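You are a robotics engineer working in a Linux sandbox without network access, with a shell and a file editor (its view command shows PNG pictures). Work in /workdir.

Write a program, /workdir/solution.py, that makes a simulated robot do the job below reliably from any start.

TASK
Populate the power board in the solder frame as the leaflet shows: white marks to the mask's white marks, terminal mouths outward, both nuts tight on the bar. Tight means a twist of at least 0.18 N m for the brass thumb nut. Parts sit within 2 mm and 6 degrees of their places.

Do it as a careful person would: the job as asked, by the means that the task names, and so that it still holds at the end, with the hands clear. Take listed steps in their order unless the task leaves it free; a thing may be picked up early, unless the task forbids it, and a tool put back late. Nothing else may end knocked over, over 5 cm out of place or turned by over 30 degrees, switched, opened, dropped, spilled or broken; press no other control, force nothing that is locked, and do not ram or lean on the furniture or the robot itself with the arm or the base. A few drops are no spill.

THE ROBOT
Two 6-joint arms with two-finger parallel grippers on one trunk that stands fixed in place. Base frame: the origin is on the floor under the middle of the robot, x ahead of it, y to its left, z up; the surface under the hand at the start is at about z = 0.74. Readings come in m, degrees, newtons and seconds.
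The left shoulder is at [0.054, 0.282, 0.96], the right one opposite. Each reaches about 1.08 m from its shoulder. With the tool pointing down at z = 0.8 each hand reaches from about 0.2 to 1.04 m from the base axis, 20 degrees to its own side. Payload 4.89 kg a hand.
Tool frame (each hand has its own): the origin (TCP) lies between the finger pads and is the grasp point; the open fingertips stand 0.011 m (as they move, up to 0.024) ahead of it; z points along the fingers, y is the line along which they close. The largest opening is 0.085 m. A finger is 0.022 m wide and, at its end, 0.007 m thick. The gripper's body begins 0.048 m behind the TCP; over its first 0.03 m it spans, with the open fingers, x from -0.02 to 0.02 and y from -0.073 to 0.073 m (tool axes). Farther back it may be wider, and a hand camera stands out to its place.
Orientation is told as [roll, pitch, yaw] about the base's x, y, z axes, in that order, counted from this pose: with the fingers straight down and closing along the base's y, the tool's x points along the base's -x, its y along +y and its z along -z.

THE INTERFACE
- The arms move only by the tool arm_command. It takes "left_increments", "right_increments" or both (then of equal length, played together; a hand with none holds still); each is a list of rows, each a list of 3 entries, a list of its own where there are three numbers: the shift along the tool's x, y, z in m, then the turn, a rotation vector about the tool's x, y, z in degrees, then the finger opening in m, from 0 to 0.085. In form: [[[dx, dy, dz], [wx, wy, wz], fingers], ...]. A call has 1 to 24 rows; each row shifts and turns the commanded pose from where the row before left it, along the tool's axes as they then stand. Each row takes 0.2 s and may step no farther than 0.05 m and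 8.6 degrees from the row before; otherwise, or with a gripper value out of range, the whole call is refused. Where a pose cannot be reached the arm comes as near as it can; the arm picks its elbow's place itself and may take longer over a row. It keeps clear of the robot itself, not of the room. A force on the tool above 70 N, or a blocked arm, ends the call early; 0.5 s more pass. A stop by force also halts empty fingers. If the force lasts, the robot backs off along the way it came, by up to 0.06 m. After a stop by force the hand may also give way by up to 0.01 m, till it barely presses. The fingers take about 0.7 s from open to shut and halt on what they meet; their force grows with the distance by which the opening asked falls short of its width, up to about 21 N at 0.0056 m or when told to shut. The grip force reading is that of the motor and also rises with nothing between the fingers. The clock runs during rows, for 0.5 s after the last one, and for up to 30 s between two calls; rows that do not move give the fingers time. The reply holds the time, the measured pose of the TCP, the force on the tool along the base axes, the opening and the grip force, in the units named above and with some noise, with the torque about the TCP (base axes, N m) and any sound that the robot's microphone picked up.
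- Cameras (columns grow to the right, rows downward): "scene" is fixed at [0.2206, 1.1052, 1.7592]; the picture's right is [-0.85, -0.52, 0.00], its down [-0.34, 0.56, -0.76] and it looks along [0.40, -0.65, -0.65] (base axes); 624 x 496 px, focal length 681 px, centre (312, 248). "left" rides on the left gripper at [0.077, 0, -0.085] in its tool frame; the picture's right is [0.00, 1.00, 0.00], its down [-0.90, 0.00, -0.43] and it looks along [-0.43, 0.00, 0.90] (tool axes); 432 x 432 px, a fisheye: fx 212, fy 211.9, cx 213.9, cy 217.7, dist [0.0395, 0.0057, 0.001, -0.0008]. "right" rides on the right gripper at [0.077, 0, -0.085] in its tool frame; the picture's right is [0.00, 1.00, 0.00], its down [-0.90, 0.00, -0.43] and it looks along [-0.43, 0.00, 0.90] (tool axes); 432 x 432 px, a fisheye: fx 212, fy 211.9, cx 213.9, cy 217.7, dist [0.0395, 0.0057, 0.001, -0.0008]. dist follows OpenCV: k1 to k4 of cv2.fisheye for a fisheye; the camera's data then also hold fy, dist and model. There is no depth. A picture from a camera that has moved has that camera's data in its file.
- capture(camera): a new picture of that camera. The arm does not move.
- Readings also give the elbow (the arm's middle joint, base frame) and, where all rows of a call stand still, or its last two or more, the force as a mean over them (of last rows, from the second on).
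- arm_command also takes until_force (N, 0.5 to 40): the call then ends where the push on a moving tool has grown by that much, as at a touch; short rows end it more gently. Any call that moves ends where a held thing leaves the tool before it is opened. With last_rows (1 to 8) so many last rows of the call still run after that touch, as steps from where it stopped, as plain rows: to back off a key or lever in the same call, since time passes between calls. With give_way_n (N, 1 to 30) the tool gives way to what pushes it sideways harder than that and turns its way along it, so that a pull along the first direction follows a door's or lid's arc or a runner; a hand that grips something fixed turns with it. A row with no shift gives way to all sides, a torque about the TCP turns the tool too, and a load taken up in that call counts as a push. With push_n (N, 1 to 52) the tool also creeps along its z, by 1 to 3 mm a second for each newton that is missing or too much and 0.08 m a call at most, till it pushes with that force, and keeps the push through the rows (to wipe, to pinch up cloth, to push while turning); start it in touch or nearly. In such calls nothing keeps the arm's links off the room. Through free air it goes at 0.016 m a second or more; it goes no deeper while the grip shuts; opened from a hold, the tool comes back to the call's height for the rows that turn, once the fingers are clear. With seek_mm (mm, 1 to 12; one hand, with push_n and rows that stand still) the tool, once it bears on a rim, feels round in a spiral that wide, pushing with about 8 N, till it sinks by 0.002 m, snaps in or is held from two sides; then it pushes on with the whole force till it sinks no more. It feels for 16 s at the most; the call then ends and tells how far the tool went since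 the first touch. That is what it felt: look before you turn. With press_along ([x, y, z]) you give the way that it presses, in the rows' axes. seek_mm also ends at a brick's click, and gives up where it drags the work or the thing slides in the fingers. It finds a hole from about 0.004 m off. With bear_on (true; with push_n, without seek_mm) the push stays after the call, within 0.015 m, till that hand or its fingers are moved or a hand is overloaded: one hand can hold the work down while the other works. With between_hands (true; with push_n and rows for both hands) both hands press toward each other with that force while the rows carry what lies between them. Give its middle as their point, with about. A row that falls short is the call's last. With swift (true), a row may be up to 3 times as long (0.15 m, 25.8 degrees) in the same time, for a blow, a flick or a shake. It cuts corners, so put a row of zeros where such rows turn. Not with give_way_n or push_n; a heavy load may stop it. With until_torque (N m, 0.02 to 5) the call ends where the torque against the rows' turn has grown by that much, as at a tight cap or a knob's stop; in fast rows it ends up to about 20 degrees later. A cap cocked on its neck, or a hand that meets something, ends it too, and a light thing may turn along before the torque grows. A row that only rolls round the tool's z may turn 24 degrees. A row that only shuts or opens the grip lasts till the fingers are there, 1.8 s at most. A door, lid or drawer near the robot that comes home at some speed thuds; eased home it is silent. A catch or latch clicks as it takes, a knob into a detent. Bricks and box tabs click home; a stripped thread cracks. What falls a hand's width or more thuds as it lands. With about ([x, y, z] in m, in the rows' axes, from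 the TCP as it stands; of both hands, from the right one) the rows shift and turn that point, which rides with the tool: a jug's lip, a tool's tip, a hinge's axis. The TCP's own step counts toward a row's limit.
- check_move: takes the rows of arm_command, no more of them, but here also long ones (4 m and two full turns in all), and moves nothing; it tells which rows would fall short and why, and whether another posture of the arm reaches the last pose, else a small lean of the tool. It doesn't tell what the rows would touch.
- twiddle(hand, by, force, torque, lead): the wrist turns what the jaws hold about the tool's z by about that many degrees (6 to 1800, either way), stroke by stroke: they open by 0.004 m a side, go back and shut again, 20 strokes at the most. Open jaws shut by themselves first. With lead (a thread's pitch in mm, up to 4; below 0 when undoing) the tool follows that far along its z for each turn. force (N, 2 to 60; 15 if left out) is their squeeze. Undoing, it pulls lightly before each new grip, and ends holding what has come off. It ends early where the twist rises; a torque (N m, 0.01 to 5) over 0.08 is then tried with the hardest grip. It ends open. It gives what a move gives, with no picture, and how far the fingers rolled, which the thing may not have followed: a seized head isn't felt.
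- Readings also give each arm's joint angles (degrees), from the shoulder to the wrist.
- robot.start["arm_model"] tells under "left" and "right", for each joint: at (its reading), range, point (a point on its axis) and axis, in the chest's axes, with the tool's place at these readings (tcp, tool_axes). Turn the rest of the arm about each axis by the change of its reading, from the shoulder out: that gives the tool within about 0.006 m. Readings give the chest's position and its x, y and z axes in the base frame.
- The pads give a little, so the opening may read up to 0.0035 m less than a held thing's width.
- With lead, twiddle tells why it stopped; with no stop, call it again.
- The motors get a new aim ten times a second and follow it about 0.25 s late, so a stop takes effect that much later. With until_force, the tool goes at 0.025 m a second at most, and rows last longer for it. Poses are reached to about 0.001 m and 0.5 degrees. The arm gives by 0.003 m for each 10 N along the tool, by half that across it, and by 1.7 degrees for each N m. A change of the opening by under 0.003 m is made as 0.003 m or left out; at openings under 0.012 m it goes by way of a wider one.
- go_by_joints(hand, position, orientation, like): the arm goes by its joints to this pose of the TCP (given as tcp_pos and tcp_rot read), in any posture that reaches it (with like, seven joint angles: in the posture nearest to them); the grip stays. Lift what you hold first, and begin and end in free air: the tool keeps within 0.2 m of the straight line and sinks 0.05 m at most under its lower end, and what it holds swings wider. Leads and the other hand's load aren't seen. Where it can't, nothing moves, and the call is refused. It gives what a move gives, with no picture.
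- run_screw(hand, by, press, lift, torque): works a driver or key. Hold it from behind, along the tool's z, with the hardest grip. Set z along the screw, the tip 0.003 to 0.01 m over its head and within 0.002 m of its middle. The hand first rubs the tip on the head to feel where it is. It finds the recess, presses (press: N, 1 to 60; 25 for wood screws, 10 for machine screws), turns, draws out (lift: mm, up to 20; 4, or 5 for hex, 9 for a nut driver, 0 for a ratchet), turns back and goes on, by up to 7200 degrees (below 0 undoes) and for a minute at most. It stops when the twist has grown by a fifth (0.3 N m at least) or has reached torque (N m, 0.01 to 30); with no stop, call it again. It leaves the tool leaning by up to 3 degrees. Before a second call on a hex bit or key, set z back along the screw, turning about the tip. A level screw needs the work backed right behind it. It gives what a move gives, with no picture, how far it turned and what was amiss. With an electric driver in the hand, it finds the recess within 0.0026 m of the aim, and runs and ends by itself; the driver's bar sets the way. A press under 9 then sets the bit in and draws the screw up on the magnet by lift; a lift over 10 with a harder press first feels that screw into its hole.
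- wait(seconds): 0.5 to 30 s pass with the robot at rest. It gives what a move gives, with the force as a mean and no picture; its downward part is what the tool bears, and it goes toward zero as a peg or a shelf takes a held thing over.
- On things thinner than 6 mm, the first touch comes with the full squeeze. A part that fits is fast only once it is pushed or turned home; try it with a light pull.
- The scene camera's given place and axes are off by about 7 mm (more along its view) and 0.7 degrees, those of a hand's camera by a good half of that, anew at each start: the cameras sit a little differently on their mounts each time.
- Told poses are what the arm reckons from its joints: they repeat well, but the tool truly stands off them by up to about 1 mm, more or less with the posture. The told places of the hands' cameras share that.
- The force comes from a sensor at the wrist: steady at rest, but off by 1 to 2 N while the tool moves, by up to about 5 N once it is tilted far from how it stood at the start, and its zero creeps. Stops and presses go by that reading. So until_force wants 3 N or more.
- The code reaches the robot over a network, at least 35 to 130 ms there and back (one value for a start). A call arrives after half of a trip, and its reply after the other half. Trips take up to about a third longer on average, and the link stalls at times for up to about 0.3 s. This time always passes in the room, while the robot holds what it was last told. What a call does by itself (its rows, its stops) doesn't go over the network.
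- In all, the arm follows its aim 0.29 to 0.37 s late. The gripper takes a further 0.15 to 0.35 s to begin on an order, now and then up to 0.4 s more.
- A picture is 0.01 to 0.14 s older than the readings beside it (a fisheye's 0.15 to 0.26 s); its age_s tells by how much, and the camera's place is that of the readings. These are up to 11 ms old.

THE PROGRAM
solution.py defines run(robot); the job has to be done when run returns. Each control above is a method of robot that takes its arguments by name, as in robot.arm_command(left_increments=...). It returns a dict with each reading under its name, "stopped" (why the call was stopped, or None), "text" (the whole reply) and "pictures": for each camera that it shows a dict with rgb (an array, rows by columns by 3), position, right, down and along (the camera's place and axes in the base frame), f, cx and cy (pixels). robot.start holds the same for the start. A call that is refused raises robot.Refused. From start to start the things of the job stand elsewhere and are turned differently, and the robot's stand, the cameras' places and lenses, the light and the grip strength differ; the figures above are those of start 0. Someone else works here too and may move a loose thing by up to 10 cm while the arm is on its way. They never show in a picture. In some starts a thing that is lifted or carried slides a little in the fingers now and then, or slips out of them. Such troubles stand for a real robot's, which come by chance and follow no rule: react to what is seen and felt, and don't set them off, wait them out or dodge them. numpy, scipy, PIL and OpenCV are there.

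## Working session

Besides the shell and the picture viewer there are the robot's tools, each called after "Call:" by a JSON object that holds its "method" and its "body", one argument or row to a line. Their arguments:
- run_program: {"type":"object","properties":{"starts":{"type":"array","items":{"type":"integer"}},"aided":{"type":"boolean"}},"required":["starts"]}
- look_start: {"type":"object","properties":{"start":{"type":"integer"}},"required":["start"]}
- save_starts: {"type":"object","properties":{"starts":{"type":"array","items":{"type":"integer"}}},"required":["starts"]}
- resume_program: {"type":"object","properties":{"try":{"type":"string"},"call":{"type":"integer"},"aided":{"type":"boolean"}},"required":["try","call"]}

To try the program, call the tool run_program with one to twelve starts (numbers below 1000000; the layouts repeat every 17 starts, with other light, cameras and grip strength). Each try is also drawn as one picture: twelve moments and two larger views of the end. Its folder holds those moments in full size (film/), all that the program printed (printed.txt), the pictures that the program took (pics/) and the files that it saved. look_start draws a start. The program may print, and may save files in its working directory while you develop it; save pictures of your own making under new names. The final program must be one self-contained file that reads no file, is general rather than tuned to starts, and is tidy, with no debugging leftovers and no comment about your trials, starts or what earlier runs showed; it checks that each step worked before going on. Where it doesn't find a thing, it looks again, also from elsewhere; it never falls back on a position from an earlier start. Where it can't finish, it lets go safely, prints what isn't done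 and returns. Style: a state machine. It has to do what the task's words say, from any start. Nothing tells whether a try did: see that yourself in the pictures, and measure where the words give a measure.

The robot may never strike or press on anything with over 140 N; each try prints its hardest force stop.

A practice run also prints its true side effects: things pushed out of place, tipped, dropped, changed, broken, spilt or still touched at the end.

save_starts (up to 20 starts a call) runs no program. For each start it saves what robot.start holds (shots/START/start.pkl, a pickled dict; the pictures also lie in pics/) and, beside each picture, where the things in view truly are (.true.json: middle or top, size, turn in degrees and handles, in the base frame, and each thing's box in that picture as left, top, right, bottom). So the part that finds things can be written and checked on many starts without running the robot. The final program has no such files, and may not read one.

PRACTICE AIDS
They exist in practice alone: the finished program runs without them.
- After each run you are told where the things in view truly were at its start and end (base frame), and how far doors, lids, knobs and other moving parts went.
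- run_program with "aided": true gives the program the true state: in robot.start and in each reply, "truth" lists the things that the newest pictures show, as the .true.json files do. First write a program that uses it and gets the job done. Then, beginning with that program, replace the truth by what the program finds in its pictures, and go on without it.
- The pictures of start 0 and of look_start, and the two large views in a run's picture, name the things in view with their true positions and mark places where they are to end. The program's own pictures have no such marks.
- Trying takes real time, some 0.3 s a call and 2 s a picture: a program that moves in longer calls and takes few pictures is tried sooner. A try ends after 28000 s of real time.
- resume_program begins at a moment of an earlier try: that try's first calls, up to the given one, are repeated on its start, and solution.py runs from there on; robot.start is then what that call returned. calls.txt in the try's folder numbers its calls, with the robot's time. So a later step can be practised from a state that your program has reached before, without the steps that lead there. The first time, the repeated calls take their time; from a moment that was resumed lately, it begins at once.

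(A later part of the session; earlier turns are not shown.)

View /workdir/v/a.png

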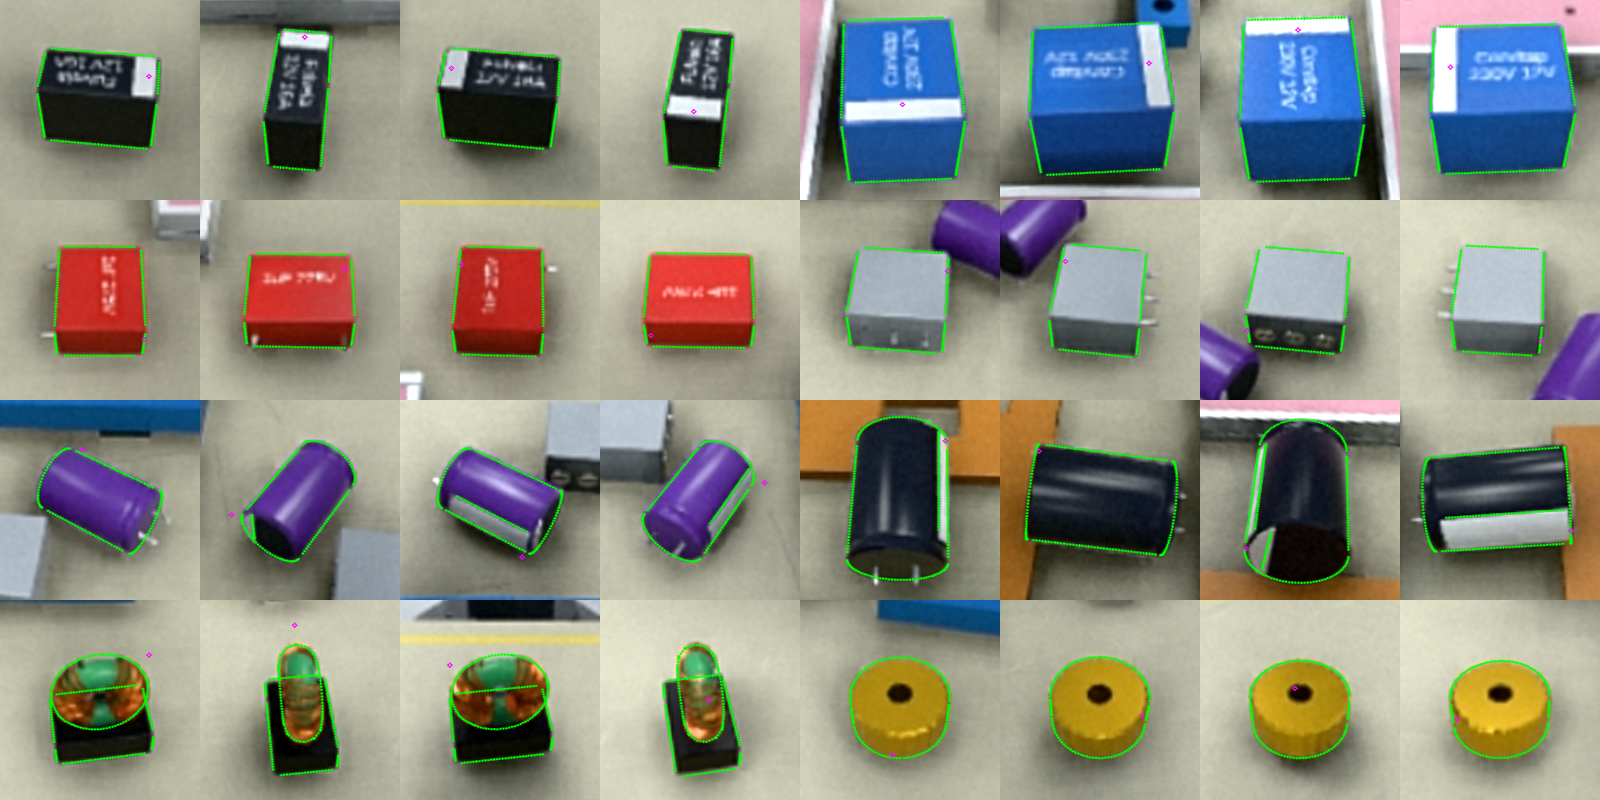

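```bash
cd /workdir; ls; ls src dev runs; wc -l src/*
```

```text
dev
pics
runs
shots
solution.py
src
start0
v
dev:
TT0.pkl
TT1.pkl
ba.py
base.py
cal0.pkl
cal1.py
eng.py
exp1.py
exp2.py
exp3.py
exp4.py
exp5.py
exp6.py
he0L.npy
he0R.npy
lib0.py
meas1.py
meas2.py
meas3.py
meas4.py
show.py
views0.pkl
views1.pkl
vz.py
x.py

runs:
002_start0
003_start0
004_start0
005_start0
006_start0
007_start0
008_start0
009_start0
010_start0
011_start0
012_start0
012_start1
012_start2

src:
a_geometry.py
b_robot_model.py
c_fitting.py
d_kinds.py
e_finding.py
f_arm.py
   71 src/a_geometry.py
   77 src/b_robot_model.py
  238 src/c_fitting.py
  196 src/d_kinds.py
  171 src/e_finding.py
  123 src/f_arm.py
  876 total
```

```bash
cd /workdir; cat src/a_geometry.py src/b_robot_model.py src/c_fitting.py
```

```text
import numpy as np
import cv2
from scipy.spatial import ConvexHull
from scipy.spatial.transform import Rotation

# ---------------------------------------------------------------- poses (4 x 4 matrices, metres)

MM = 0.001
X, Y, Z = np.eye(3)


def pose(rot=np.eye(3), at=(0, 0, 0)):
    T = np.eye(4)
    T[:3, :3], T[:3, 3] = rot, at
    return T


def shift(*at):
    return pose(at=np.ravel(at))


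def turn(axis, degrees):
    return pose(Rotation.from_rotvec(np.radians(degrees) * np.asarray(axis, float)).as_matrix())


def flat(x, y, z, yaw):
    return shift(x, y, z) @ turn(Z, yaw)


def twist(v):
    """The pose given by a shift and a rotation vector."""
    return pose(cv2.Rodrigues(np.asarray(v[3:6], float))[0], v[:3])


def axes(y, z, at=(0, 0, 0)):
    return pose(np.array([np.cross(y, z), y, z], float).T, at)


def inv(T):
    return pose(T[:3, :3].T, -T[:3, :3].T @ T[:3, 3])


def put(T, points):
    return np.asarray(points, float) @ T[:3, :3].T + T[:3, 3]


def yaw_of(T):
    return np.degrees(np.arctan2(T[1, 0], T[0, 0]))


def angle_between(A, B):
    return np.degrees(np.arccos(np.clip((np.sum(A[:3, :3] * B[:3, :3]) - 1) / 2, -1, 1)))


def apart(A, B):
    return float(np.linalg.norm(A[:3, 3] - B[:3, 3]))


def unit(v):
    return v / np.maximum(np.linalg.norm(v, axis=-1, keepdims=True), 1e-12)


def wrap(degrees):
    return (degrees + 180) % 360 - 180


def around(degrees):
    """Level unit vectors at these angles."""
    a = np.radians(degrees)
    return np.stack([np.cos(a), np.sin(a), 0 * a], -1)


# ---------------------------------------------------------------- the arms and the grippers

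SIDES = ("left", "right")
HAND_DOWN = np.diag([-1.0, 1.0, -1.0])
LENS = np.array([0.077, 0.0, -0.085])
LENS_AXES = np.array([[0, 1, 0], [-0.9027, 0, -0.4302], [-0.4302, 0, 0.9027]]).T
HIP = np.array([0.06, 0.42, 0.96])
UPPER_ARM, FOREARM, ARM_OFFSET, WRIST_LINK, TOOL_LENGTH = 0.425, 0.392, 0.134, 0.1, 0.242
WIDEST = 0.085


def tool_pose(position, rpy):
    return pose(Rotation.from_euler("xyz", rpy, degrees=True).as_matrix() @ HAND_DOWN, position)


def posture(side, T):
    """Inverse kinematics for a stack of tool poses: the joints that matter and the places of the links."""
    mirror = np.array([1, 1 if side == "left" else -1, 1])
    x, z = T[..., :3, 0] * mirror, T[..., :3, 2] * mirror
    centre = T[..., :3, 3] * mirror - TOOL_LENGTH * z - HIP
    radius = np.maximum(np.hypot(centre[..., 0], centre[..., 1]), ARM_OFFSET)
    heading = np.degrees(np.arctan2(centre[..., 1], centre[..., 0]) + np.arcsin(ARM_OFFSET / radius))
    out, across = around(heading), around(heading + 90)
    link = unit(np.cross(z, across))
    wrist = centre - WRIST_LINK * link
    far, high = np.sum(wrist * out, -1), wrist[..., 2]
    stretch = np.hypot(far, high)
    bend = np.arccos(np.clip((stretch ** 2 - UPPER_ARM ** 2 - FOREARM ** 2) / (2 * UPPER_ARM * FOREARM), -1, 1))
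    lean = np.arctan2(far, high) - np.arctan2(FOREARM * np.sin(bend), UPPER_ARM + FOREARM * np.cos(bend))
    elbow = UPPER_ARM * (out * np.sin(lean)[..., None] + Z * np.cos(lean)[..., None])
    return dict(spare=np.minimum(UPPER_ARM + FOREARM - stretch, stretch - 0.25),
                swing=np.degrees(np.arcsin(np.clip(np.sum(z * across, -1), -1, 1))),
                nod=np.degrees(np.arctan2(link[..., 2], np.sum(link * out, -1))),
                roll=np.degrees(np.arctan2(np.sum(x * np.cross(z, link), -1), -np.sum(x * link, -1))),
                centre=(centre + HIP) * mirror, wrist=(wrist + HIP) * mirror,
                elbow=(elbow + HIP) * mirror, across=across * mirror)


def reaches(side, T, spare=0.006):
    q = posture(side, T)
    return (q["spare"] > spare) & (abs(q["swing"]) < 72) & (abs(q["nod"]) < 80) & (abs(q["roll"]) < 166)


def tip_reach(gap):
    """How far the fingertips stand ahead of the TCP at this opening."""
    return np.sqrt(0.0571 ** 2 - (gap / 2 - 0.0055) ** 2) - 0.0325


def block(xs, ys, zs):
    return np.array([[x, y, z] for x in xs for y in ys for z in zs], float)


def drum(radius, z0, z1, sides=32, at=(0, 0)):
    ring = around(np.arange(sides) * 360 / sides) * radius + [*at, 0]
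    return np.vstack([ring + z0 * Z, ring + z1 * Z])


def gripper_pieces(gap):
    """The gripper as convex pieces (their corners in the tool frame); the two pads come first."""
    h, tip = gap / 2 / MM, tip_reach(gap) / MM
    knuckle = -68 - 20 * (gap / WIDEST) ** 1.3
    finger = [
        block((-11, 11), (h, h + 7), (tip - 38, tip)),
        np.vstack([block((-8, 8), (h + 6, h + 12.5), [tip - 6]),
                   block((-13.5, 13.5), (h + 1, h + 31), (tip - 47, tip - 56))]),
        np.vstack([block((-18, 18), (h + 1.5, h + 14), (tip - 39, tip - 50)), block((-20, 20), (7, 20), (-72, -84))]),
        np.vstack([block((-12, 12), (h + 19, h + 31), (tip - 46, tip - 56)),
                   block((-12, 12), (30, 69), (knuckle - 7, knuckle + 6))])]
    pieces = [piece * [1, sign, 1] for piece in finger for sign in (1, -1)]
    pieces += [np.vstack([block((-17, 17), (-22, 22), [-51]), block((-20, 20), (-42, 42), (-82, -100))]),
               drum(39, -290, -97, 12),
               block((-58, -30), (-20, 20), (-140, -88)),
               block((-17, 17), (-17, 17), (-36, -2)) @ LENS_AXES.T + LENS / MM,
               np.vstack([block([36], (-8, 8), (-132, -118)), block([85], (-8, 8), (-108, -94))])]
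    return [piece * MM for piece in pieces]


# ---------------------------------------------------------------- pictures and outline fitting


def hull_order(points):
    return cv2.convexHull(np.asarray(points, np.float32), returnPoints=False).ravel()


def along_loop(corners, step, trim=0.0):
    """Evenly spread points on a closed line, and the line's direction at each."""
    span = np.roll(corners, -1, 0) - corners
    length = np.linalg.norm(span, axis=1)
    ends = np.cumsum(length)
    s = np.arange(step / 2, ends[-1], step)
    k = np.searchsorted(ends, s)
    rest = ends[k] - s
    keep = (length[k] < 4 * trim) | (np.minimum(rest, length[k] - rest) >= trim)
    way = unit(span[k])
    return (corners[k] + way * (length[k] - rest)[:, None])[keep], way[keep]


def hull_seen_from(corners, eye):
    """The corners of a convex body that make up its outline, in order."""
    ahead = unit(corners.mean(0) - eye)
    side = unit(np.cross(ahead, [0.6, 0.48, 0.64] if abs(ahead @ [0.6, 0.48, 0.64]) < 0.9 else X))
    ray = corners - eye
    depth = np.maximum(ray @ ahead, 1e-3)
    return corners[hull_order(1000 * np.c_[ray @ side, ray @ np.cross(ahead, side)] / depth[:, None])]


class Body:
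    """A convex body, told by its corners; its edges in a picture are its outline."""

    def __init__(self, corners, tone=None, step=0.8):
        self.corners, self.tone, self.step = corners * MM, tone, step * MM

    def edges(self, eye):
        points, way = along_loop(hull_seen_from(self.corners, eye), self.step, 1.2 * MM)
        outward = unit(np.cross(way, points - eye))
        return points, way, outward * np.sign(np.sum(outward * (points - self.corners.mean(0)), 1))[:, None]


class Rim:
    """The edge of a plate or of a hole in it; levels are the (outward step, height) of its profile."""

    def __init__(self, outline, levels, tone, hole=False, step=2.5):
        self.points, self.way = along_loop(np.c_[outline, np.zeros(len(outline))] * MM, step * MM, 1.2 * MM)
        self.outward = np.cross(self.way, Z) * (-1 if hole else 1)
        self.levels, self.tone = np.array(levels, float) * MM, tone

    def edges(self, eye):
        ray = eye - self.points - self.levels[0, 1] * Z
        slope = np.sum(ray * self.outward, 1) / np.maximum(ray[:, 2], 1e-3)
        level = self.levels[np.argmax(self.levels[:, 0] - slope[:, None] * self.levels[:, 1], 1)]
        return self.points + self.outward * level[:, :1] + Z * level[:, 1:], self.way, self.outward


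class Print:
    """Straight borders of white print: each is (from, to, the way out of the white, the face's normal)."""

    tone = (1, 1, 1)

    def __init__(self, *borders):
        rows = [(np.linspace(a, b, int(np.linalg.norm(np.subtract(a, b)) / 0.7)) * MM, unit(np.subtract(b, a)), out, up)
                for a, b, out, up in borders]
        self.points, self.way, self.outward, self.normal = (
            np.vstack([np.broadcast_to(row[i], row[0].shape) for row in rows]) for i in range(4))

    def edges(self, eye):
        facing = np.sum(unit(eye - self.points) * self.normal, 1) > 0.35
        return self.points[facing], self.way[facing], self.outward[facing]


def oblong(width, depth, at=(0, 0)):
    return np.array([[-1, -1], [1, -1], [1, 1], [-1, 1]]) * [width / 2, depth / 2] + at


def circle(diameter, at=(0, 0)):
    return around(np.arange(0, 360, 7.5))[:, :2] * diameter / 2 + at


TABLE_COLOUR = np.array([190.0, 190.0, 169.0])


def all_of(*terms):
    return np.clip(np.minimum.reduce(terms), -1, 1)


def colour_evidence(rgb, name):
    """From -1 to 1: how surely each pixel of a balanced picture has the named colour."""
    r, g, b = np.moveaxis(rgb + 10, -1, 0)
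    warm, cool, light = np.log(r / g), np.log(b / g), np.maximum(np.maximum(r, g), b) - 10
    rules = dict(
        table=lambda: all_of((0.075 - np.hypot(warm, cool + 0.115)) / 0.025, (light - 80) / 20),
        white=lambda: all_of((0.13 - abs(warm)) / 0.04, (0.11 - abs(cool - 0.05)) / 0.03, (light - 110) / 25),
        grey=lambda: all_of((0.13 - abs(cool - warm - 0.14)) / 0.06, (0.11 - abs(warm + 0.06)) / 0.04,
                            (light - 50) / 25),
        black=lambda: all_of((92 - light) / 25, (0.5 - abs(warm)) / 0.15, (0.6 - abs(cool)) / 0.15),
        slate=lambda: all_of((135 - light) / 25, (0.45 - abs(warm)) / 0.1, (0.25 - abs(cool - 0.15)) / 0.08),
        red=lambda: all_of((warm - 0.52) / 0.15, (cool + 0.45) / 0.15, (0.3 - cool) / 0.15),
        pink=lambda: all_of((0.17 - abs(warm - 0.29)) / 0.06, (0.13 - abs(cool - 0.09)) / 0.05, (light - 110) / 25),
        purple=lambda: all_of((cool - 0.3) / 0.12, (warm - 0.02) / 0.1, (light - 45) / 20),
        blue=lambda: all_of((cool - 0.2) / 0.08, (-0.17 - warm) / 0.12, (light - 70) / 20),
        green=lambda: all_of((-0.22 - warm) / 0.12, (0.08 - cool) / 0.08, (light - 55) / 20),
        orange=lambda: all_of((warm - 0.2) / 0.08, (-0.25 - cool) / 0.12, (cool + 0.35 + 2.2 * warm) / 0.2),
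        brass=lambda: all_of((-0.28 - 2.4 * abs(warm - 0.12) - cool) / 0.15, (light - 55) / 20))
    return np.maximum.reduce([rules[word]() for word in name.split()]).astype(np.float32)


class View:
    """One picture of a hand camera with its pose, and the part of it that nothing blocks."""

    def __init__(self, picture, mount=np.eye(4)):
        self.rgb = picture["rgb"].astype(np.float32)
        self.maps = {}
        u, _, vt = np.linalg.svd(np.array([picture[k] for k in ("right", "down", "along")], float).T)
        self.told = pose(u @ vt, picture["position"])
        self.focal = np.array([picture["f"], picture["fy"]])
        self.middle = np.array([picture["cx"], picture["cy"]])
        self.bend = np.r_[np.asarray(picture["dist"])[::-1], 1.0]
        self.mount(mount)

    def mount(self, correction):
        self.T = self.told @ correction
        self.eye = self.T[:3, 3]
        self.free = np.zeros(self.rgb.shape[:2], np.uint8)
        cv2.circle(self.free, tuple(np.round(self.middle).astype(int)), int(self.focal[0] * 1.08), 1, -1)
        self.free[:4] = self.free[-4:] = self.free[:, :4] = self.free[:, -4:] = 0

    def balance(self, cast, widths=(0.04, 0.03)):
        """Scale the colours so that the table gets its standard colour; returns the cast found."""
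        sample = cv2.blur(self.rgb, (3, 3))[::4, ::4][self.free[::4, ::4] > 0]
        sample = sample[sample.min(1) > 70]
        tint, found, level = np.log(sample[:, ::2] / sample[:, 1:2]), cast, 185.0
        for width in widths:
            near = np.linalg.norm(tint - found, axis=1) < width
            if near.sum() > 400:
                found, level = np.median(tint[near], 0), np.median(sample[near, 1])
        self.rgb *= (TABLE_COLOUR / level / np.exp([cast[0], 0, cast[1]])).astype(np.float32)
        return found

    def map(self, name):
        """A picture-sized map: "light", "ridge" (thin light lines) or the evidence for some colours."""
        if name not in self.maps:
            if name == "light":
                self.maps[name] = self.rgb.min(2)
            elif name == "ridge":
                thin = cv2.morphologyEx(self.map("light"), cv2.MORPH_TOPHAT, np.ones((5, 5), np.uint8))
                self.maps[name] = cv2.dilate(thin, cv2.getStructuringElement(cv2.MORPH_CROSS, (3, 3)))
            else:
                self.maps[name] = colour_evidence(cv2.GaussianBlur(self.rgb, (0, 0), 0.6), name)
        return self.maps[name]

    def pixels(self, Q):
        """Where points given in the camera's frame show."""
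        r = np.hypot(Q[..., 0], Q[..., 1]) + 1e-12
        off = np.minimum(np.arctan2(r, Q[..., 2]), 1.9)
        return self.middle + self.focal * Q[..., :2] * (off * np.polyval(self.bend, off * off) / r)[..., None]

    def project(self, points):
        return self.pixels(put(inv(self.T), points))

    def cover(self, corners, margin=2):
        """Mark the pixels of a convex body as blocked."""
        if put(inv(self.T), corners)[:, 2].max() > 0.005:
            rim = self.project(along_loop(hull_seen_from(corners, self.eye), 1.5 * MM)[0])
            rim = [np.round(rim * 8).astype(np.int32)]
            cv2.fillPoly(self.free, rim, 0, shift=3)
            cv2.polylines(self.free, rim, True, 0, 2 * margin + 1, shift=3)

    def read(self, image, uv, how=cv2.INTER_LINEAR):
        grid = uv.reshape(-1, uv.shape[-2], 2).astype(np.float32)
        return cv2.remap(image, grid, None, how).reshape(uv.shape[:-1] + image.shape[2:])

    def clear(self, uv):
        return self.read(self.free, uv, cv2.INTER_NEAREST) > 0

    def find_edges(self, T, piece, reach):
        """Search across each model edge for the picture's edge: (points, normals, offsets, number sought)."""
        points, way, outward = piece.edges(put(inv(T), self.eye))
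        if not len(points):
            return points, np.zeros((0, 2)), np.zeros(0), 0
        uv = self.project(put(T, points))
        along = unit(self.project(put(T, points + 1e-4 * way)) - uv)
        normal = along[:, ::-1] * [1, -1]
        normal *= np.sign(np.sum(normal * (self.project(put(T, points + 1e-4 * outward)) - uv), 1))[:, None]
        s = np.arange(-reach - 1, reach + 1.01, 0.5)
        line = uv[:, None] + s[:, None] * normal[:, None]
        colours = sum(self.read(self.rgb, line + k * along[:, None], cv2.INTER_CUBIC) for k in (-1, 0, 1)) / 3
        change = colours[:, :-2] - colours[:, 2:]
        rise = np.linalg.norm(change, axis=2) if piece.tone is None else change @ unit(np.array(piece.tone))
        inner = rise[:, 1:-1]
        peaks = inner * (inner >= rise[:, :-2]) * (inner >= rise[:, 2:]) * self.clear(line)[:, 2:-2]
        best = np.argmax(peaks * np.exp(-0.7 * (s[2:-2] / reach) ** 2), 1)
        rows = np.arange(len(best))
        a, b, c = rise[rows, best], rise[rows, best + 1], rise[rows, best + 2]
        offset = s[best + 2] + 0.25 * np.clip((a - c) / np.minimum(a - 2 * b + c, -1e-6), -1, 1)
        seen = self.clear(uv)
        ok = seen & (peaks[rows, best] > 7)
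        return points[ok], normal[ok], (np.sum(normal * uv, 1) + offset)[ok], int(seen.sum())


def fit_outline(views, pieces, place, spread, reaches_px=(5, 3, 2, 1.5), mount=None):
    """Fit parameters so that the model's edges meet the pictures' edges.

    place(x, k) is the model's pose for view k and spread the prior deviation of each parameter;
    mount(x), if given, is the camera's correction. Returns x and the share of edge points that agree.
    """
    spread = np.asarray(spread, float)
    x, share = np.zeros(len(spread)), 0.0

    def camera(view, x):
        return view.T if mount is None else view.told @ mount(x)

    def misfit(x):
        return np.concatenate([np.sum(view.pixels(put(inv(camera(view, x)) @ place(x, k), points)) * normal, 1) - level
                               for k, (view, (points, normal, level)) in enumerate(zip(views, found))])

    for reach in reaches_px:
        found, sought = [], 0
        for k, view in enumerate(views):
            T = view.T @ inv(camera(view, x)) @ place(x, k)
            hits = [view.find_edges(T, piece, reach) for piece in pieces]
            found.append([np.concatenate([hit[i] for hit in hits]) for i in range(3)])
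            sought += sum(hit[3] for hit in hits)
        r = misfit(x)
        if len(r) < 8:
            return x, 0.0
        slope = np.stack([(misfit(x + 1e-5 * e) - r) / 1e-5 for e in np.eye(len(x))], 1)
        step = np.zeros(len(x))
        for width in np.geomspace(0.6 * reach, max(0.2 * reach, 0.4), 8):
            weight = 0.7 / (1 + ((r + slope @ step) / width) ** 2) ** 2 / width ** 2
            step = -np.linalg.solve(slope.T @ (weight[:, None] * slope) + np.diag(spread ** -2.0),
                                    slope.T @ (weight * r) + x * spread ** -2.0)
        x = x + step
        share = np.sum(abs(misfit(x)) < 0.7) / max(sought, 1)
    return x, share
```

```bash
cd /workdir; cat src/d_kinds.py src/e_finding.py
```

```text
# ---------------------------------------------------------------- what the things look like (sizes in mm)

LEAD = 4.5
WHITE, DARK = (1, 1, 1), (-1, -1, -1)
HALF_TURNS = [np.eye(4), turn(Z, 180), turn(X, 180), turn(Y, 180)]
BOX_RESTS = [np.eye(4), turn(X, 90), turn(Y, 90)]


def brick(width, depth, height, at=(0, 0, 0)):
    return block((-width / 2, width / 2), (-depth / 2, depth / 2), (-height / 2, height / 2)) + at


def slab(width, depth, z0, z1, at=(0, 0)):
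    return brick(width, depth, z1 - z0, (*at, (z0 + z1) / 2))


class Cue:
    """A sign of how a thing is turned: some spots are lighter than others (or than a level) by about step."""

    def __init__(self, light, dark, normal, step=60.0, image="light", slack=-0.2):
        self.light, self.dark = (spots if np.isscalar(spots) else np.array(spots) * MM for spots in (light, dark))
        self.normal, self.step, self.image, self.slack = np.array(normal, float), step, image, slack
        self.middle = (self.dark if np.isscalar(light) else self.light).mean(0)

    def judge(self, views, T):
        """For a stack of poses: near 1 where the sign shows, below 0 where it should show and does not."""
        total, weights = 0.0, 0.25
        for view in views:
            ray = view.eye - T[:, :3, :3] @ self.middle - T[:, :3, 3]
            weight = np.clip(np.sum(unit(ray) * (T[:, :3, :3] @ self.normal), 1) + self.slack, 0, 0.5)
            weight *= np.minimum(0.16 / np.linalg.norm(ray, axis=1), 1.2) ** 2
            levels = []
            for spots in (self.light, self.dark):
                if not np.isscalar(spots):
                    uv = view.project(spots @ T[:, :3, :3].transpose(0, 2, 1) + T[:, None, :3, 3])
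                    weight = weight * view.clear(uv).all(1)
                    spots = view.read(view.map(self.image), uv).mean(1)
                levels.append(spots)
            total = total + weight * (np.clip((levels[0] - levels[1]) / self.step, -0.3, 1.3) - 0.3)
            weights = weights + weight
        return total / weights


def lead_cue(leads, bottom):
    on = np.array([[x, y, bottom - z] for x, y in leads for z in (2.0, 2.8, 3.6)])
    return Cue(on, np.vstack([on + 3.5 * X, on - 3.5 * X]), -Z, 25.0, "ridge", 0.25)


def band_cue(width, depth, top):
    across = np.linspace(-0.35, 0.35, 5) * depth
    return Cue(block(np.array([2.2, 3.8]) - width / 2, across, [top]),
               block([7.6 - width / 2, width / 2 - 1.8], across, [top]), Z)


class Kind:
    """A sort of thing.

    solids: its convex pieces; edges: what shows in a picture; colour: its colour names;
    turns: the turns that keep its outline, told apart by the cues; rests: how it may lie on a table;
    faces: for each closing direction of a grip, the solid that the pads bear on.
    """

    def __init__(self, name, colour, solids, edges=None, cues=(), turns=HALF_TURNS[:2], rests=BOX_RESTS[:1],
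                 faces=(), leads=(), prints=(), pale=False, alike=(0,)):
        self.name, self.colour, self.cues, self.rests, self.pale = name, colour, cues, rests, pale
        self.solids = [solid * MM for solid in solids]
        self.edges, self.prints = edges or [Body(solid) for solid in solids], list(prints)
        self.turns, self.alike = np.array(turns), alike
        self.faces = [(around(angle), solid * MM) for angle, solid in faces]
        corners = np.vstack(self.solids)
        self.bottom, self.top = corners[:, 2].min(), corners[:, 2].max()
        tips = [[x * MM, y * MM, self.bottom - LEAD * MM] for x, y in leads]
        self.corners = np.vstack([corners] + tips)
        self.radius = np.linalg.norm(self.corners[:, :2], axis=1).max()
        self.round = len(faces) > 2


def box_part(name, colour, size, leads, cues, turns=HALF_TURNS, **more):
    body = brick(*size)
    return Kind(name, colour, [body], [Body(brick(*(np.array(size) - 0.4)))], cues + [lead_cue(leads, -size[2] / 2)],
                turns, BOX_RESTS, [(0, body), (90, body)], leads, **more)


def can_part(name, colour, diameter, height, pitch):
    r, h = diameter / 2, height / 2
    body, leads, along = drum(r, -h, h, 48), [(-pitch, 0), (pitch, 0)], np.linspace(7 - h, h - 3, 5)

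    def wall(*angles):
        return np.vstack([around(180.0 + angle) * r + along[:, None] * Z for angle in angles])

    cues = [Cue(wall(15 * s, 23 * s), wall(38 * s, 46 * s), around(180.0 + 30 * s)) for s in (1, -1)]
    cues += [Cue(block([-0.76 * r], (-0.3 * r, 0, 0.3 * r), [h]),
                 block((-0.35 * r, 0.3 * r), (-0.6 * r, 0, 0.6 * r), [h]), Z), lead_cue(leads, -h)]
    borders = [(around(180.0 + 30 * s) * r + (5.5 - h) * Z, around(180.0 + 30 * s) * r + (h - 1.5) * Z,
                around(180.0 + 120 * s), around(180.0 + 30 * s)) for s in (1, -1)]
    borders.append(((-0.58 * r, -0.62 * r, h), (-0.58 * r, 0.62 * r, h), X, Z))
    turns = [flip @ turn(Z, angle) for flip in HALF_TURNS[::2] for angle in range(0, 360, 4)]
    return Kind(name, colour, [body], [Body(drum(r - 0.15, 0.1 - h, h - 0.1, 48))], cues, turns, BOX_RESTS[:2],
                [(angle, body) for angle in range(0, 180, 15)], leads, [Print(*borders)], pale=True)


def choke_part():
    base = slab(26, 17, -15.25, -6.25)
    ring = np.vstack([around(np.arange(0, 360, 12))[:, [0, 2, 1]] * (7.8 + 4.7 * np.cos(a)) + [0, 4.7 * np.sin(a), 2.75]
                      for a in np.radians(np.arange(-90, 91, 30))])
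    disc = drum(12.5, -5, 5)[:, [0, 2, 1]] + [0, 0, 2.75]
    rests = [np.eye(4), turn(X, 102), turn(X, -102), turn(Y, 90), turn(Y, -90)]
    return Kind("choke", "black green orange", [base, disc], [Body(base), Body(ring)], turns=HALF_TURNS[:1],
                rests=rests, faces=[(0, base), (90, disc)], leads=block((-8, 8), (-5, 5), [0])[:, :2], alike=(0, 180))


def nut_part():
    head = drum(13, -2, 8)
    return Kind("nut", "brass", [head, drum(6, -8, -2)], [Body(drum(12.8, -2, 8))], turns=HALF_TURNS[:1],
                rests=[np.eye(4), turn(X, 180), turn(X, 90), turn(X, 55)],
                faces=[(angle, head) for angle in range(0, 180, 15)], alike=(0, 180))


BIG = can_part("large capacitor", "black", 25, 35, 5)
PURPLE = can_part("purple capacitor", "purple", 18, 27, 3.75)
CHOKE, NUT = choke_part(), nut_part()
RELAY = box_part("relay", "black", (29, 14, 22), block((-10.6, 4, 10.5), (-3.8, 3.8), [0])[:, :2],
                 [band_cue(29, 14, 11)], pale=True)
TRANSFORMER = box_part("transformer", "blue", (33, 28, 27), [(-10, -10), (-10, 10), (7, -10), (7, 10)],
                       [band_cue(33, 28, 13.5)], [turn(X, a) @ T for a in (0, 90) for T in HALF_TURNS], pale=True)
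FILM = box_part("film capacitor", "red", (27, 12, 22), [(-11, 0), (11, 0)],
                [Cue(block(range(-8, 9, 2), [6 * s], (1.5, 2.8)), block(range(-8, 9, 2), [6 * s], (-1.5, -2.8)),
                     s * Y, 35.0) for s in (1, -1)], alike=(0, 180))
TERMINAL = box_part("terminal", "grey", (24, 15, 22), [(-7.5, 2.5), (0, 2.5), (7.5, 2.5)],
                    [Cue(110.0, block((-10.8, -3.75, 3.75, 10.8), (-5, 0, 5), [11]), Z),
                     Cue(block((-10, -3.75, 3.75, 10), (-5, -2), [-11]), 40.0, -Z),
                     Cue(block((-7.5, 0, 7.5), [-7.5], (7, 8.5)), block((-7.5, 0, 7.5), [-7.5], (-3, -1)), -Y),
                     Cue(block((-7.5, 0, 7.5), [7.5], (-3, -1)), 40.0, Y)],
                    [turn(Y, a) @ T for a in (0, 90) for T in HALF_TURNS])
PARTS = {CHOKE: 1, BIG: 2, FILM: 2, TRANSFORMER: 1, PURPLE: 2, TERMINAL: 2, RELAY: 2, NUT: 2}

# The frame's axes: x along its length, y away from the posts, z up from the table.
LEDGE, BOARD_TOP, PLATE_TOP, MASK_TOP, SHOULDER, BAR_TOP, STUD_TOP = 8.4, 10.0, 13.0, 18.0, 37.3, 47.3, 59.0
POSTS = [(-128, -44), (128, -44)]
PINS = [(-107.6, 36), (107.6, 36)]
HEAT_SINK = (0, 44)

# The leaflet's steps 4 to 7: part, middle of its window, and the turn that brings mark to mark or mouth outward.
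WINDOWS = [(CHOKE, (43, 43), 0), (BIG, (-43, 43), 90), (BIG, (-80, 43), 90),
           (FILM, (80, 43), 0), (FILM, (-30, 0), 90), (TRANSFORMER, (-70, 0), 0),
           (PURPLE, (38, 0), 180), (PURPLE, (76, 0), 90),
           (TERMINAL, (-75, -44), 0), (TERMINAL, (75, -44), 0), (RELAY, (-26, -44), 0), (RELAY, (26, -44), 0)]


def window_outline(kind, at, yaw):
    width, depth = np.ptp(kind.solids[0][:, :2], axis=0) / MM + 0.6
    return circle(width, at) if kind.round else oblong(*((depth, width) if yaw % 180 else (width, depth)), at)


def frame_kind():
    posts = [drum(7.5, PLATE_TOP, SHOULDER, 24, at) for at in POSTS]
    solids = [slab(46, 168, 0, PLATE_TOP, (119 * s, 0)) for s in (1, -1)]
    solids += [slab(284, 24, 0, PLATE_TOP, (0, 72 * s)) for s in (1, -1)]
    solids += [slab(284, 10, 0, 19, (0, 79 * s)) for s in (1, -1)] + posts
    solids += [drum(2.6, SHOULDER, STUD_TOP, 8, at) for at in POSTS] + [drum(2, PLATE_TOP, 25, 8, at) for at in PINS]
    edges = [Rim(oblong(192, 120), [(0, 3), (0, 8)], DARK, hole=True)]
    edges += [Rim(oblong(284, 10, (0, 79 * s)), [(0, 19)], WHITE) for s in (1, -1)] + [Body(post) for post in posts]
    label = np.arange(-28, 29, 4)
    cues = [Cue(block(label, [79], [19]), block(label, [-79], [19]), Z),
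            Cue(block((-128, 128), (-47, -41), [SHOULDER]), block((-128, 128), (47, 41), [SHOULDER]), Z)]
    return Kind("frame", "slate", solids, edges, cues)


def board_kind():
    sink = slab(34, 20, 1.6, 33.6, HEAT_SINK)
    spots = block((-12, -6, 0, 6, 12), (40, 44, 48), [12])
    return Kind("board", "green", [slab(200, 128, 0, 1.6), sink],
                [Rim(oblong(200, 128), [(0, 1.6), (0, 0)], None), Body(sink, DARK, 1.5)],
                [Cue(spots * [1, -1, 1], spots, Z, 30.0)], faces=[(0, sink), (90, sink)])


def mask_kind():
    knob = drum(10, 15, 35)
    edges = [Rim(oblong(230, 136), [(0, 5), (0, 0)], (1, 0, -1)), Body(knob, DARK, 1.2)]
    edges += [Rim(window_outline(*window), [(0, 2.6), (0, 0)], (1, 0, -1), hole=True) for window in WINDOWS]
    label = block(np.arange(-22, 23, 4), (-64.5, -59.5), [5])
    return Kind("mask", "orange", [slab(230, 136, 0, 5), knob], edges, [Cue(label, label * [1, -1, 1], Z)],
                faces=[(angle, knob) for angle in range(0, 180, 15)])


def bar_kind():
    body = slab(274, 16, 0, 10)
    return Kind("bar", "blue", [body, slab(170, 12, -4, 0)], [Body(body, step=1.5)], turns=HALF_TURNS[:1],
                faces=[(90, slab(40, 16, 0, 10))], alike=(0, 180))


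FRAME, BOARD, MASK, BAR = frame_kind(), board_kind(), mask_kind(), bar_kind()
FOAM = Kind("foam", "pink", [slab(178, 116, 0, 11)], [Rim(oblong(170, 108), [(0, 11)], (0, -1, 0))],
            turns=HALF_TURNS[:1])


# ---------------------------------------------------------------- finding things in pictures

TABLE = 0.74
CHART_CORNER, CHART_STEP, CHART_SHAPE = np.array([0.48, -0.72]), 0.002, (400, 780)


def chart_points(height):
    cells = np.stack(np.indices(CHART_SHAPE), -1) * CHART_STEP + CHART_CORNER
    return np.dstack([cells, np.full(CHART_SHAPE, TABLE + height)])


def chart_cells(points):
    """The (row, column) of the table chart under each point."""
    cells = np.round((np.asarray(points)[..., :2] - CHART_CORNER) / CHART_STEP).astype(int)
    return tuple(np.clip(cells[..., i], 0, CHART_SHAPE[i] - 1) for i in (0, 1))


def chart(views, height, names):
    """The evidence for each colour on a level over the table, from all views; steep views count most."""
    points = chart_points(height)
    totals, weights = np.zeros((len(names),) + CHART_SHAPE, np.float32), np.full(CHART_SHAPE, 1e-3, np.float32)
    for view in views:
        coarse = points[::4, ::4]
        near = np.argwhere(unit(view.eye - coarse)[..., 2] > 0.55) * 4
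        if len(near):
            part = tuple(slice(near[:, i].min(), near[:, i].max() + 1) for i in (0, 1))
            uv = view.project(points[part])
            weight = view.clear(uv) * np.maximum(unit(view.eye - points[part])[..., 2] - 0.55, 0) ** 2
            weights[part] += weight
            for total, name in zip(totals, names):
                total[part] += weight * view.read(view.map(name), uv)
    return dict(zip(names, totals / weights))


def paint(image, T, corners, value=1.0, margin=0.0):
    """Fill the outline of a convex body, seen from above, into a chart."""
    cells = ((put(T, corners)[:, :2] - CHART_CORNER) / CHART_STEP)[:, ::-1]
    rim = [np.round(cells[hull_order(cells)] * 8).astype(np.int32)]
    cv2.fillPoly(image, rim, value, shift=3)
    if margin:
        cv2.polylines(image, rim, True, value, int(2 * margin / CHART_STEP) + 1, shift=3)


def disc(radius):
    return cv2.getStructuringElement(cv2.MORPH_ELLIPSE, (2 * int(round(radius / CHART_STEP)) + 1,) * 2)


def match_flat(kind, evidence):
    """The level pose at which a large flat thing best covers the evidence of its colour, and how well (up to 1)."""
    half = int(kind.radius / CHART_STEP) + 8
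    middle = CHART_CORNER + half * CHART_STEP
    best = (-1.0, None)
    for yaw in np.arange(0, 180, 2.5):
        shape = np.zeros((2 * half + 1,) * 2, np.uint8)
        for solid in kind.solids:
            paint(shape, flat(*middle, 0, yaw), solid)
        border = cv2.dilate(shape, disc(0.012)) - shape
        kernel = 0.3 * (shape / shape.sum() * 2.33 - border / border.sum())
        score = cv2.filter2D(evidence, -1, kernel.astype(np.float32), borderType=cv2.BORDER_CONSTANT)
        cell = np.unravel_index(np.argmax(score), score.shape)
        if score[cell] > best[0]:
            best = (score[cell], flat(*(CHART_CORNER + np.array(cell) * CHART_STEP), 0, yaw))
    return shift(0, 0, TABLE - kind.bottom) @ best[1], best[0]


def refine(kind, T, views, play, lean, reaches_px=(4, 3, 2, 1.5), prints=False):
    """Fit a pose to the edges, free by about play (m) and lean (rad) along and about the thing's axes."""
    spread = np.r_[np.broadcast_to(play, 3), np.broadcast_to(lean, 3)]
    x, share = fit_outline(views, kind.edges + kind.prints * prints, lambda x, k: T @ twist(x), spread, reaches_px)
    return T @ twist(x), share


def orient(kind, T, views):
    """Of the poses with this outline, the one that the cues speak for, and by how much over any unlike one."""
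    if not kind.cues:
        return T, 9.0
    poses = T @ kind.turns
    votes = sum(cue.judge(views, poses) for cue in kind.cues)
    best = poses[np.argmax(votes)]
    unlike = [min(angle_between(best @ turn(Z, yaw), P) for yaw in kind.alike) > 45 for P in poses]
    return best, votes.max() - votes[unlike].max()


def part_evidence(view, kind):
    """Like the view's map of the kind's colour, but white print does not count against it."""
    if not kind.pale:
        return view.map(kind.colour)
    return np.maximum(view.map(kind.colour), 0.6 * view.map("white") - 0.4)


def inside(corners, points, margin=0.0):
    planes = ConvexHull(corners).equations
    return (points @ planes[:, :3].T + planes[:, 3]).max(-1) <= margin


def probe_points(kind, cache={}):
    """Points just inside a part's surface, and points just outside it."""
    if kind not in cache:
        cloud = np.random.default_rng(0).uniform(-0.026, 0.026, (20000, 3))
        depth = [np.any([inside(solid, cloud, margin * MM) for solid in kind.solids], 0) for margin in (-3, -1, 2, 4)]
        cache[kind] = cloud[depth[1] & ~depth[0]][:70], cloud[depth[3] & ~depth[2]][:50]
    return cache[kind]


def guesses(kind, views, near, span, ground, count):
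    """Rough poses at which the part fills the space that has its colour in all views."""
    step, reach = 0.0015, 0.026
    corner = np.r_[near[:2] - span - reach, TABLE - 0.02]
    shape = (int(2 * (span + reach) / step) + 3,) * 2 + (int((ground + 0.075) / step) + 3,)
    voxels = (np.stack(np.indices(shape), -1) * step + corner).reshape(shape[0], -1, 3)
    total, seen, least = 0.0, 0.3, 1.0
    for view in views:
        uv = view.project(voxels)
        value, clear = view.read(part_evidence(view, kind), uv), view.clear(uv)
        total, seen, least = total + value * clear, seen + clear, np.minimum(least, np.where(clear, value, 1))
    fill, spill = (total / seen).ravel().astype(np.float32), least.ravel().astype(np.float32)
    strides = np.array([shape[1] * shape[2], shape[2], 1])
    offsets = np.arange(-span, span + 1e-6, step)
    lifts = np.arange(-0.0015, ground + 0.0061, step)
    within, without = probe_points(kind)
    leans = [(0, 0)] + [(lean, way) for lean in (14, 28) for way in range(0, 360, 60)]
    found = []
    for rest in kind.rests:
        level = kind.round and abs(rest[2, 2]) > 0.99
        for yaw in range(0, 1 if level else 180 if kind.cues else 360, 15):
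            for lean, way in leans:
                R = turn(Z, yaw) @ turn(around(float(way)), lean) @ rest
                places = np.stack(np.meshgrid(offsets + near[0], offsets + near[1],
                                              TABLE + lifts - put(R, np.vstack(kind.solids))[:, 2].min()), -1)
                cells = np.round((places.reshape(-1, 3) - corner) / step).astype(int)
                a, b = (np.round(put(R, points) / step).astype(int) @ strides for points in (within, without))
                start = (cells @ strides)[:, None]
                score = fill.take(start + a, mode="clip").mean(1) - 0.5 * spill.take(start + b, mode="clip").mean(1)
                k = np.argmax(score)
                found.append((score[k] - 0.002 * lean, shift(corner + cells[k] * step) @ R))
    chosen = []
    for score, T in sorted(found, key=lambda item: -item[0])[:80]:
        if len(chosen) < count and all(outline_gap(kind, T, other) > 0.0028 for other in chosen):
            chosen.append(T)
    return chosen


def outline_gap(kind, A, B, ways=unit(np.random.default_rng(1).normal(size=(60, 3)))):
    """How far apart the surfaces of a part at two poses lie at most."""
    a, b = ((put(T, np.vstack(kind.solids)) @ ways.T).max(0) for T in (A, B))
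    return abs(a - b).max()


def likeness(kind, T, views):
    """For each view, from -1 to 1: does the part's colour fill its outline and end there?"""
    marks = []
    for view in views:
        points, _, outward = Body(np.vstack([edge.corners for edge in kind.edges]) / MM).edges(put(inv(T), view.eye))
        rings = np.stack([points * 0.3, points * 0.65, points - 1.5 * MM * outward, points + 2.2 * MM * outward])
        uv = view.project(put(T, rings))
        value, clear = view.read(part_evidence(view, kind), uv), view.clear(uv)
        marks.append(np.sum(value * clear * [[0.15], [0.2], [0.3], [-0.35]]) / len(points) / max(clear.mean(), 0.5))
    return np.array(marks)


def locate_part(kind, views, near, span=0.012, ground=0.0, count=5):
    """The best pose of a part of this kind near a point, and its merit (above 1 for a good fit)."""
    best = (None, -9.0)
    for T in guesses(kind, views, near, span, ground, count):
        T, share = refine(kind, T, views, 0.002, 0.12, (3, 2, 1.5))
        merit = share + likeness(kind, T, views).mean()
        if merit > best[1]:
            best = (T, merit)
    return best
```

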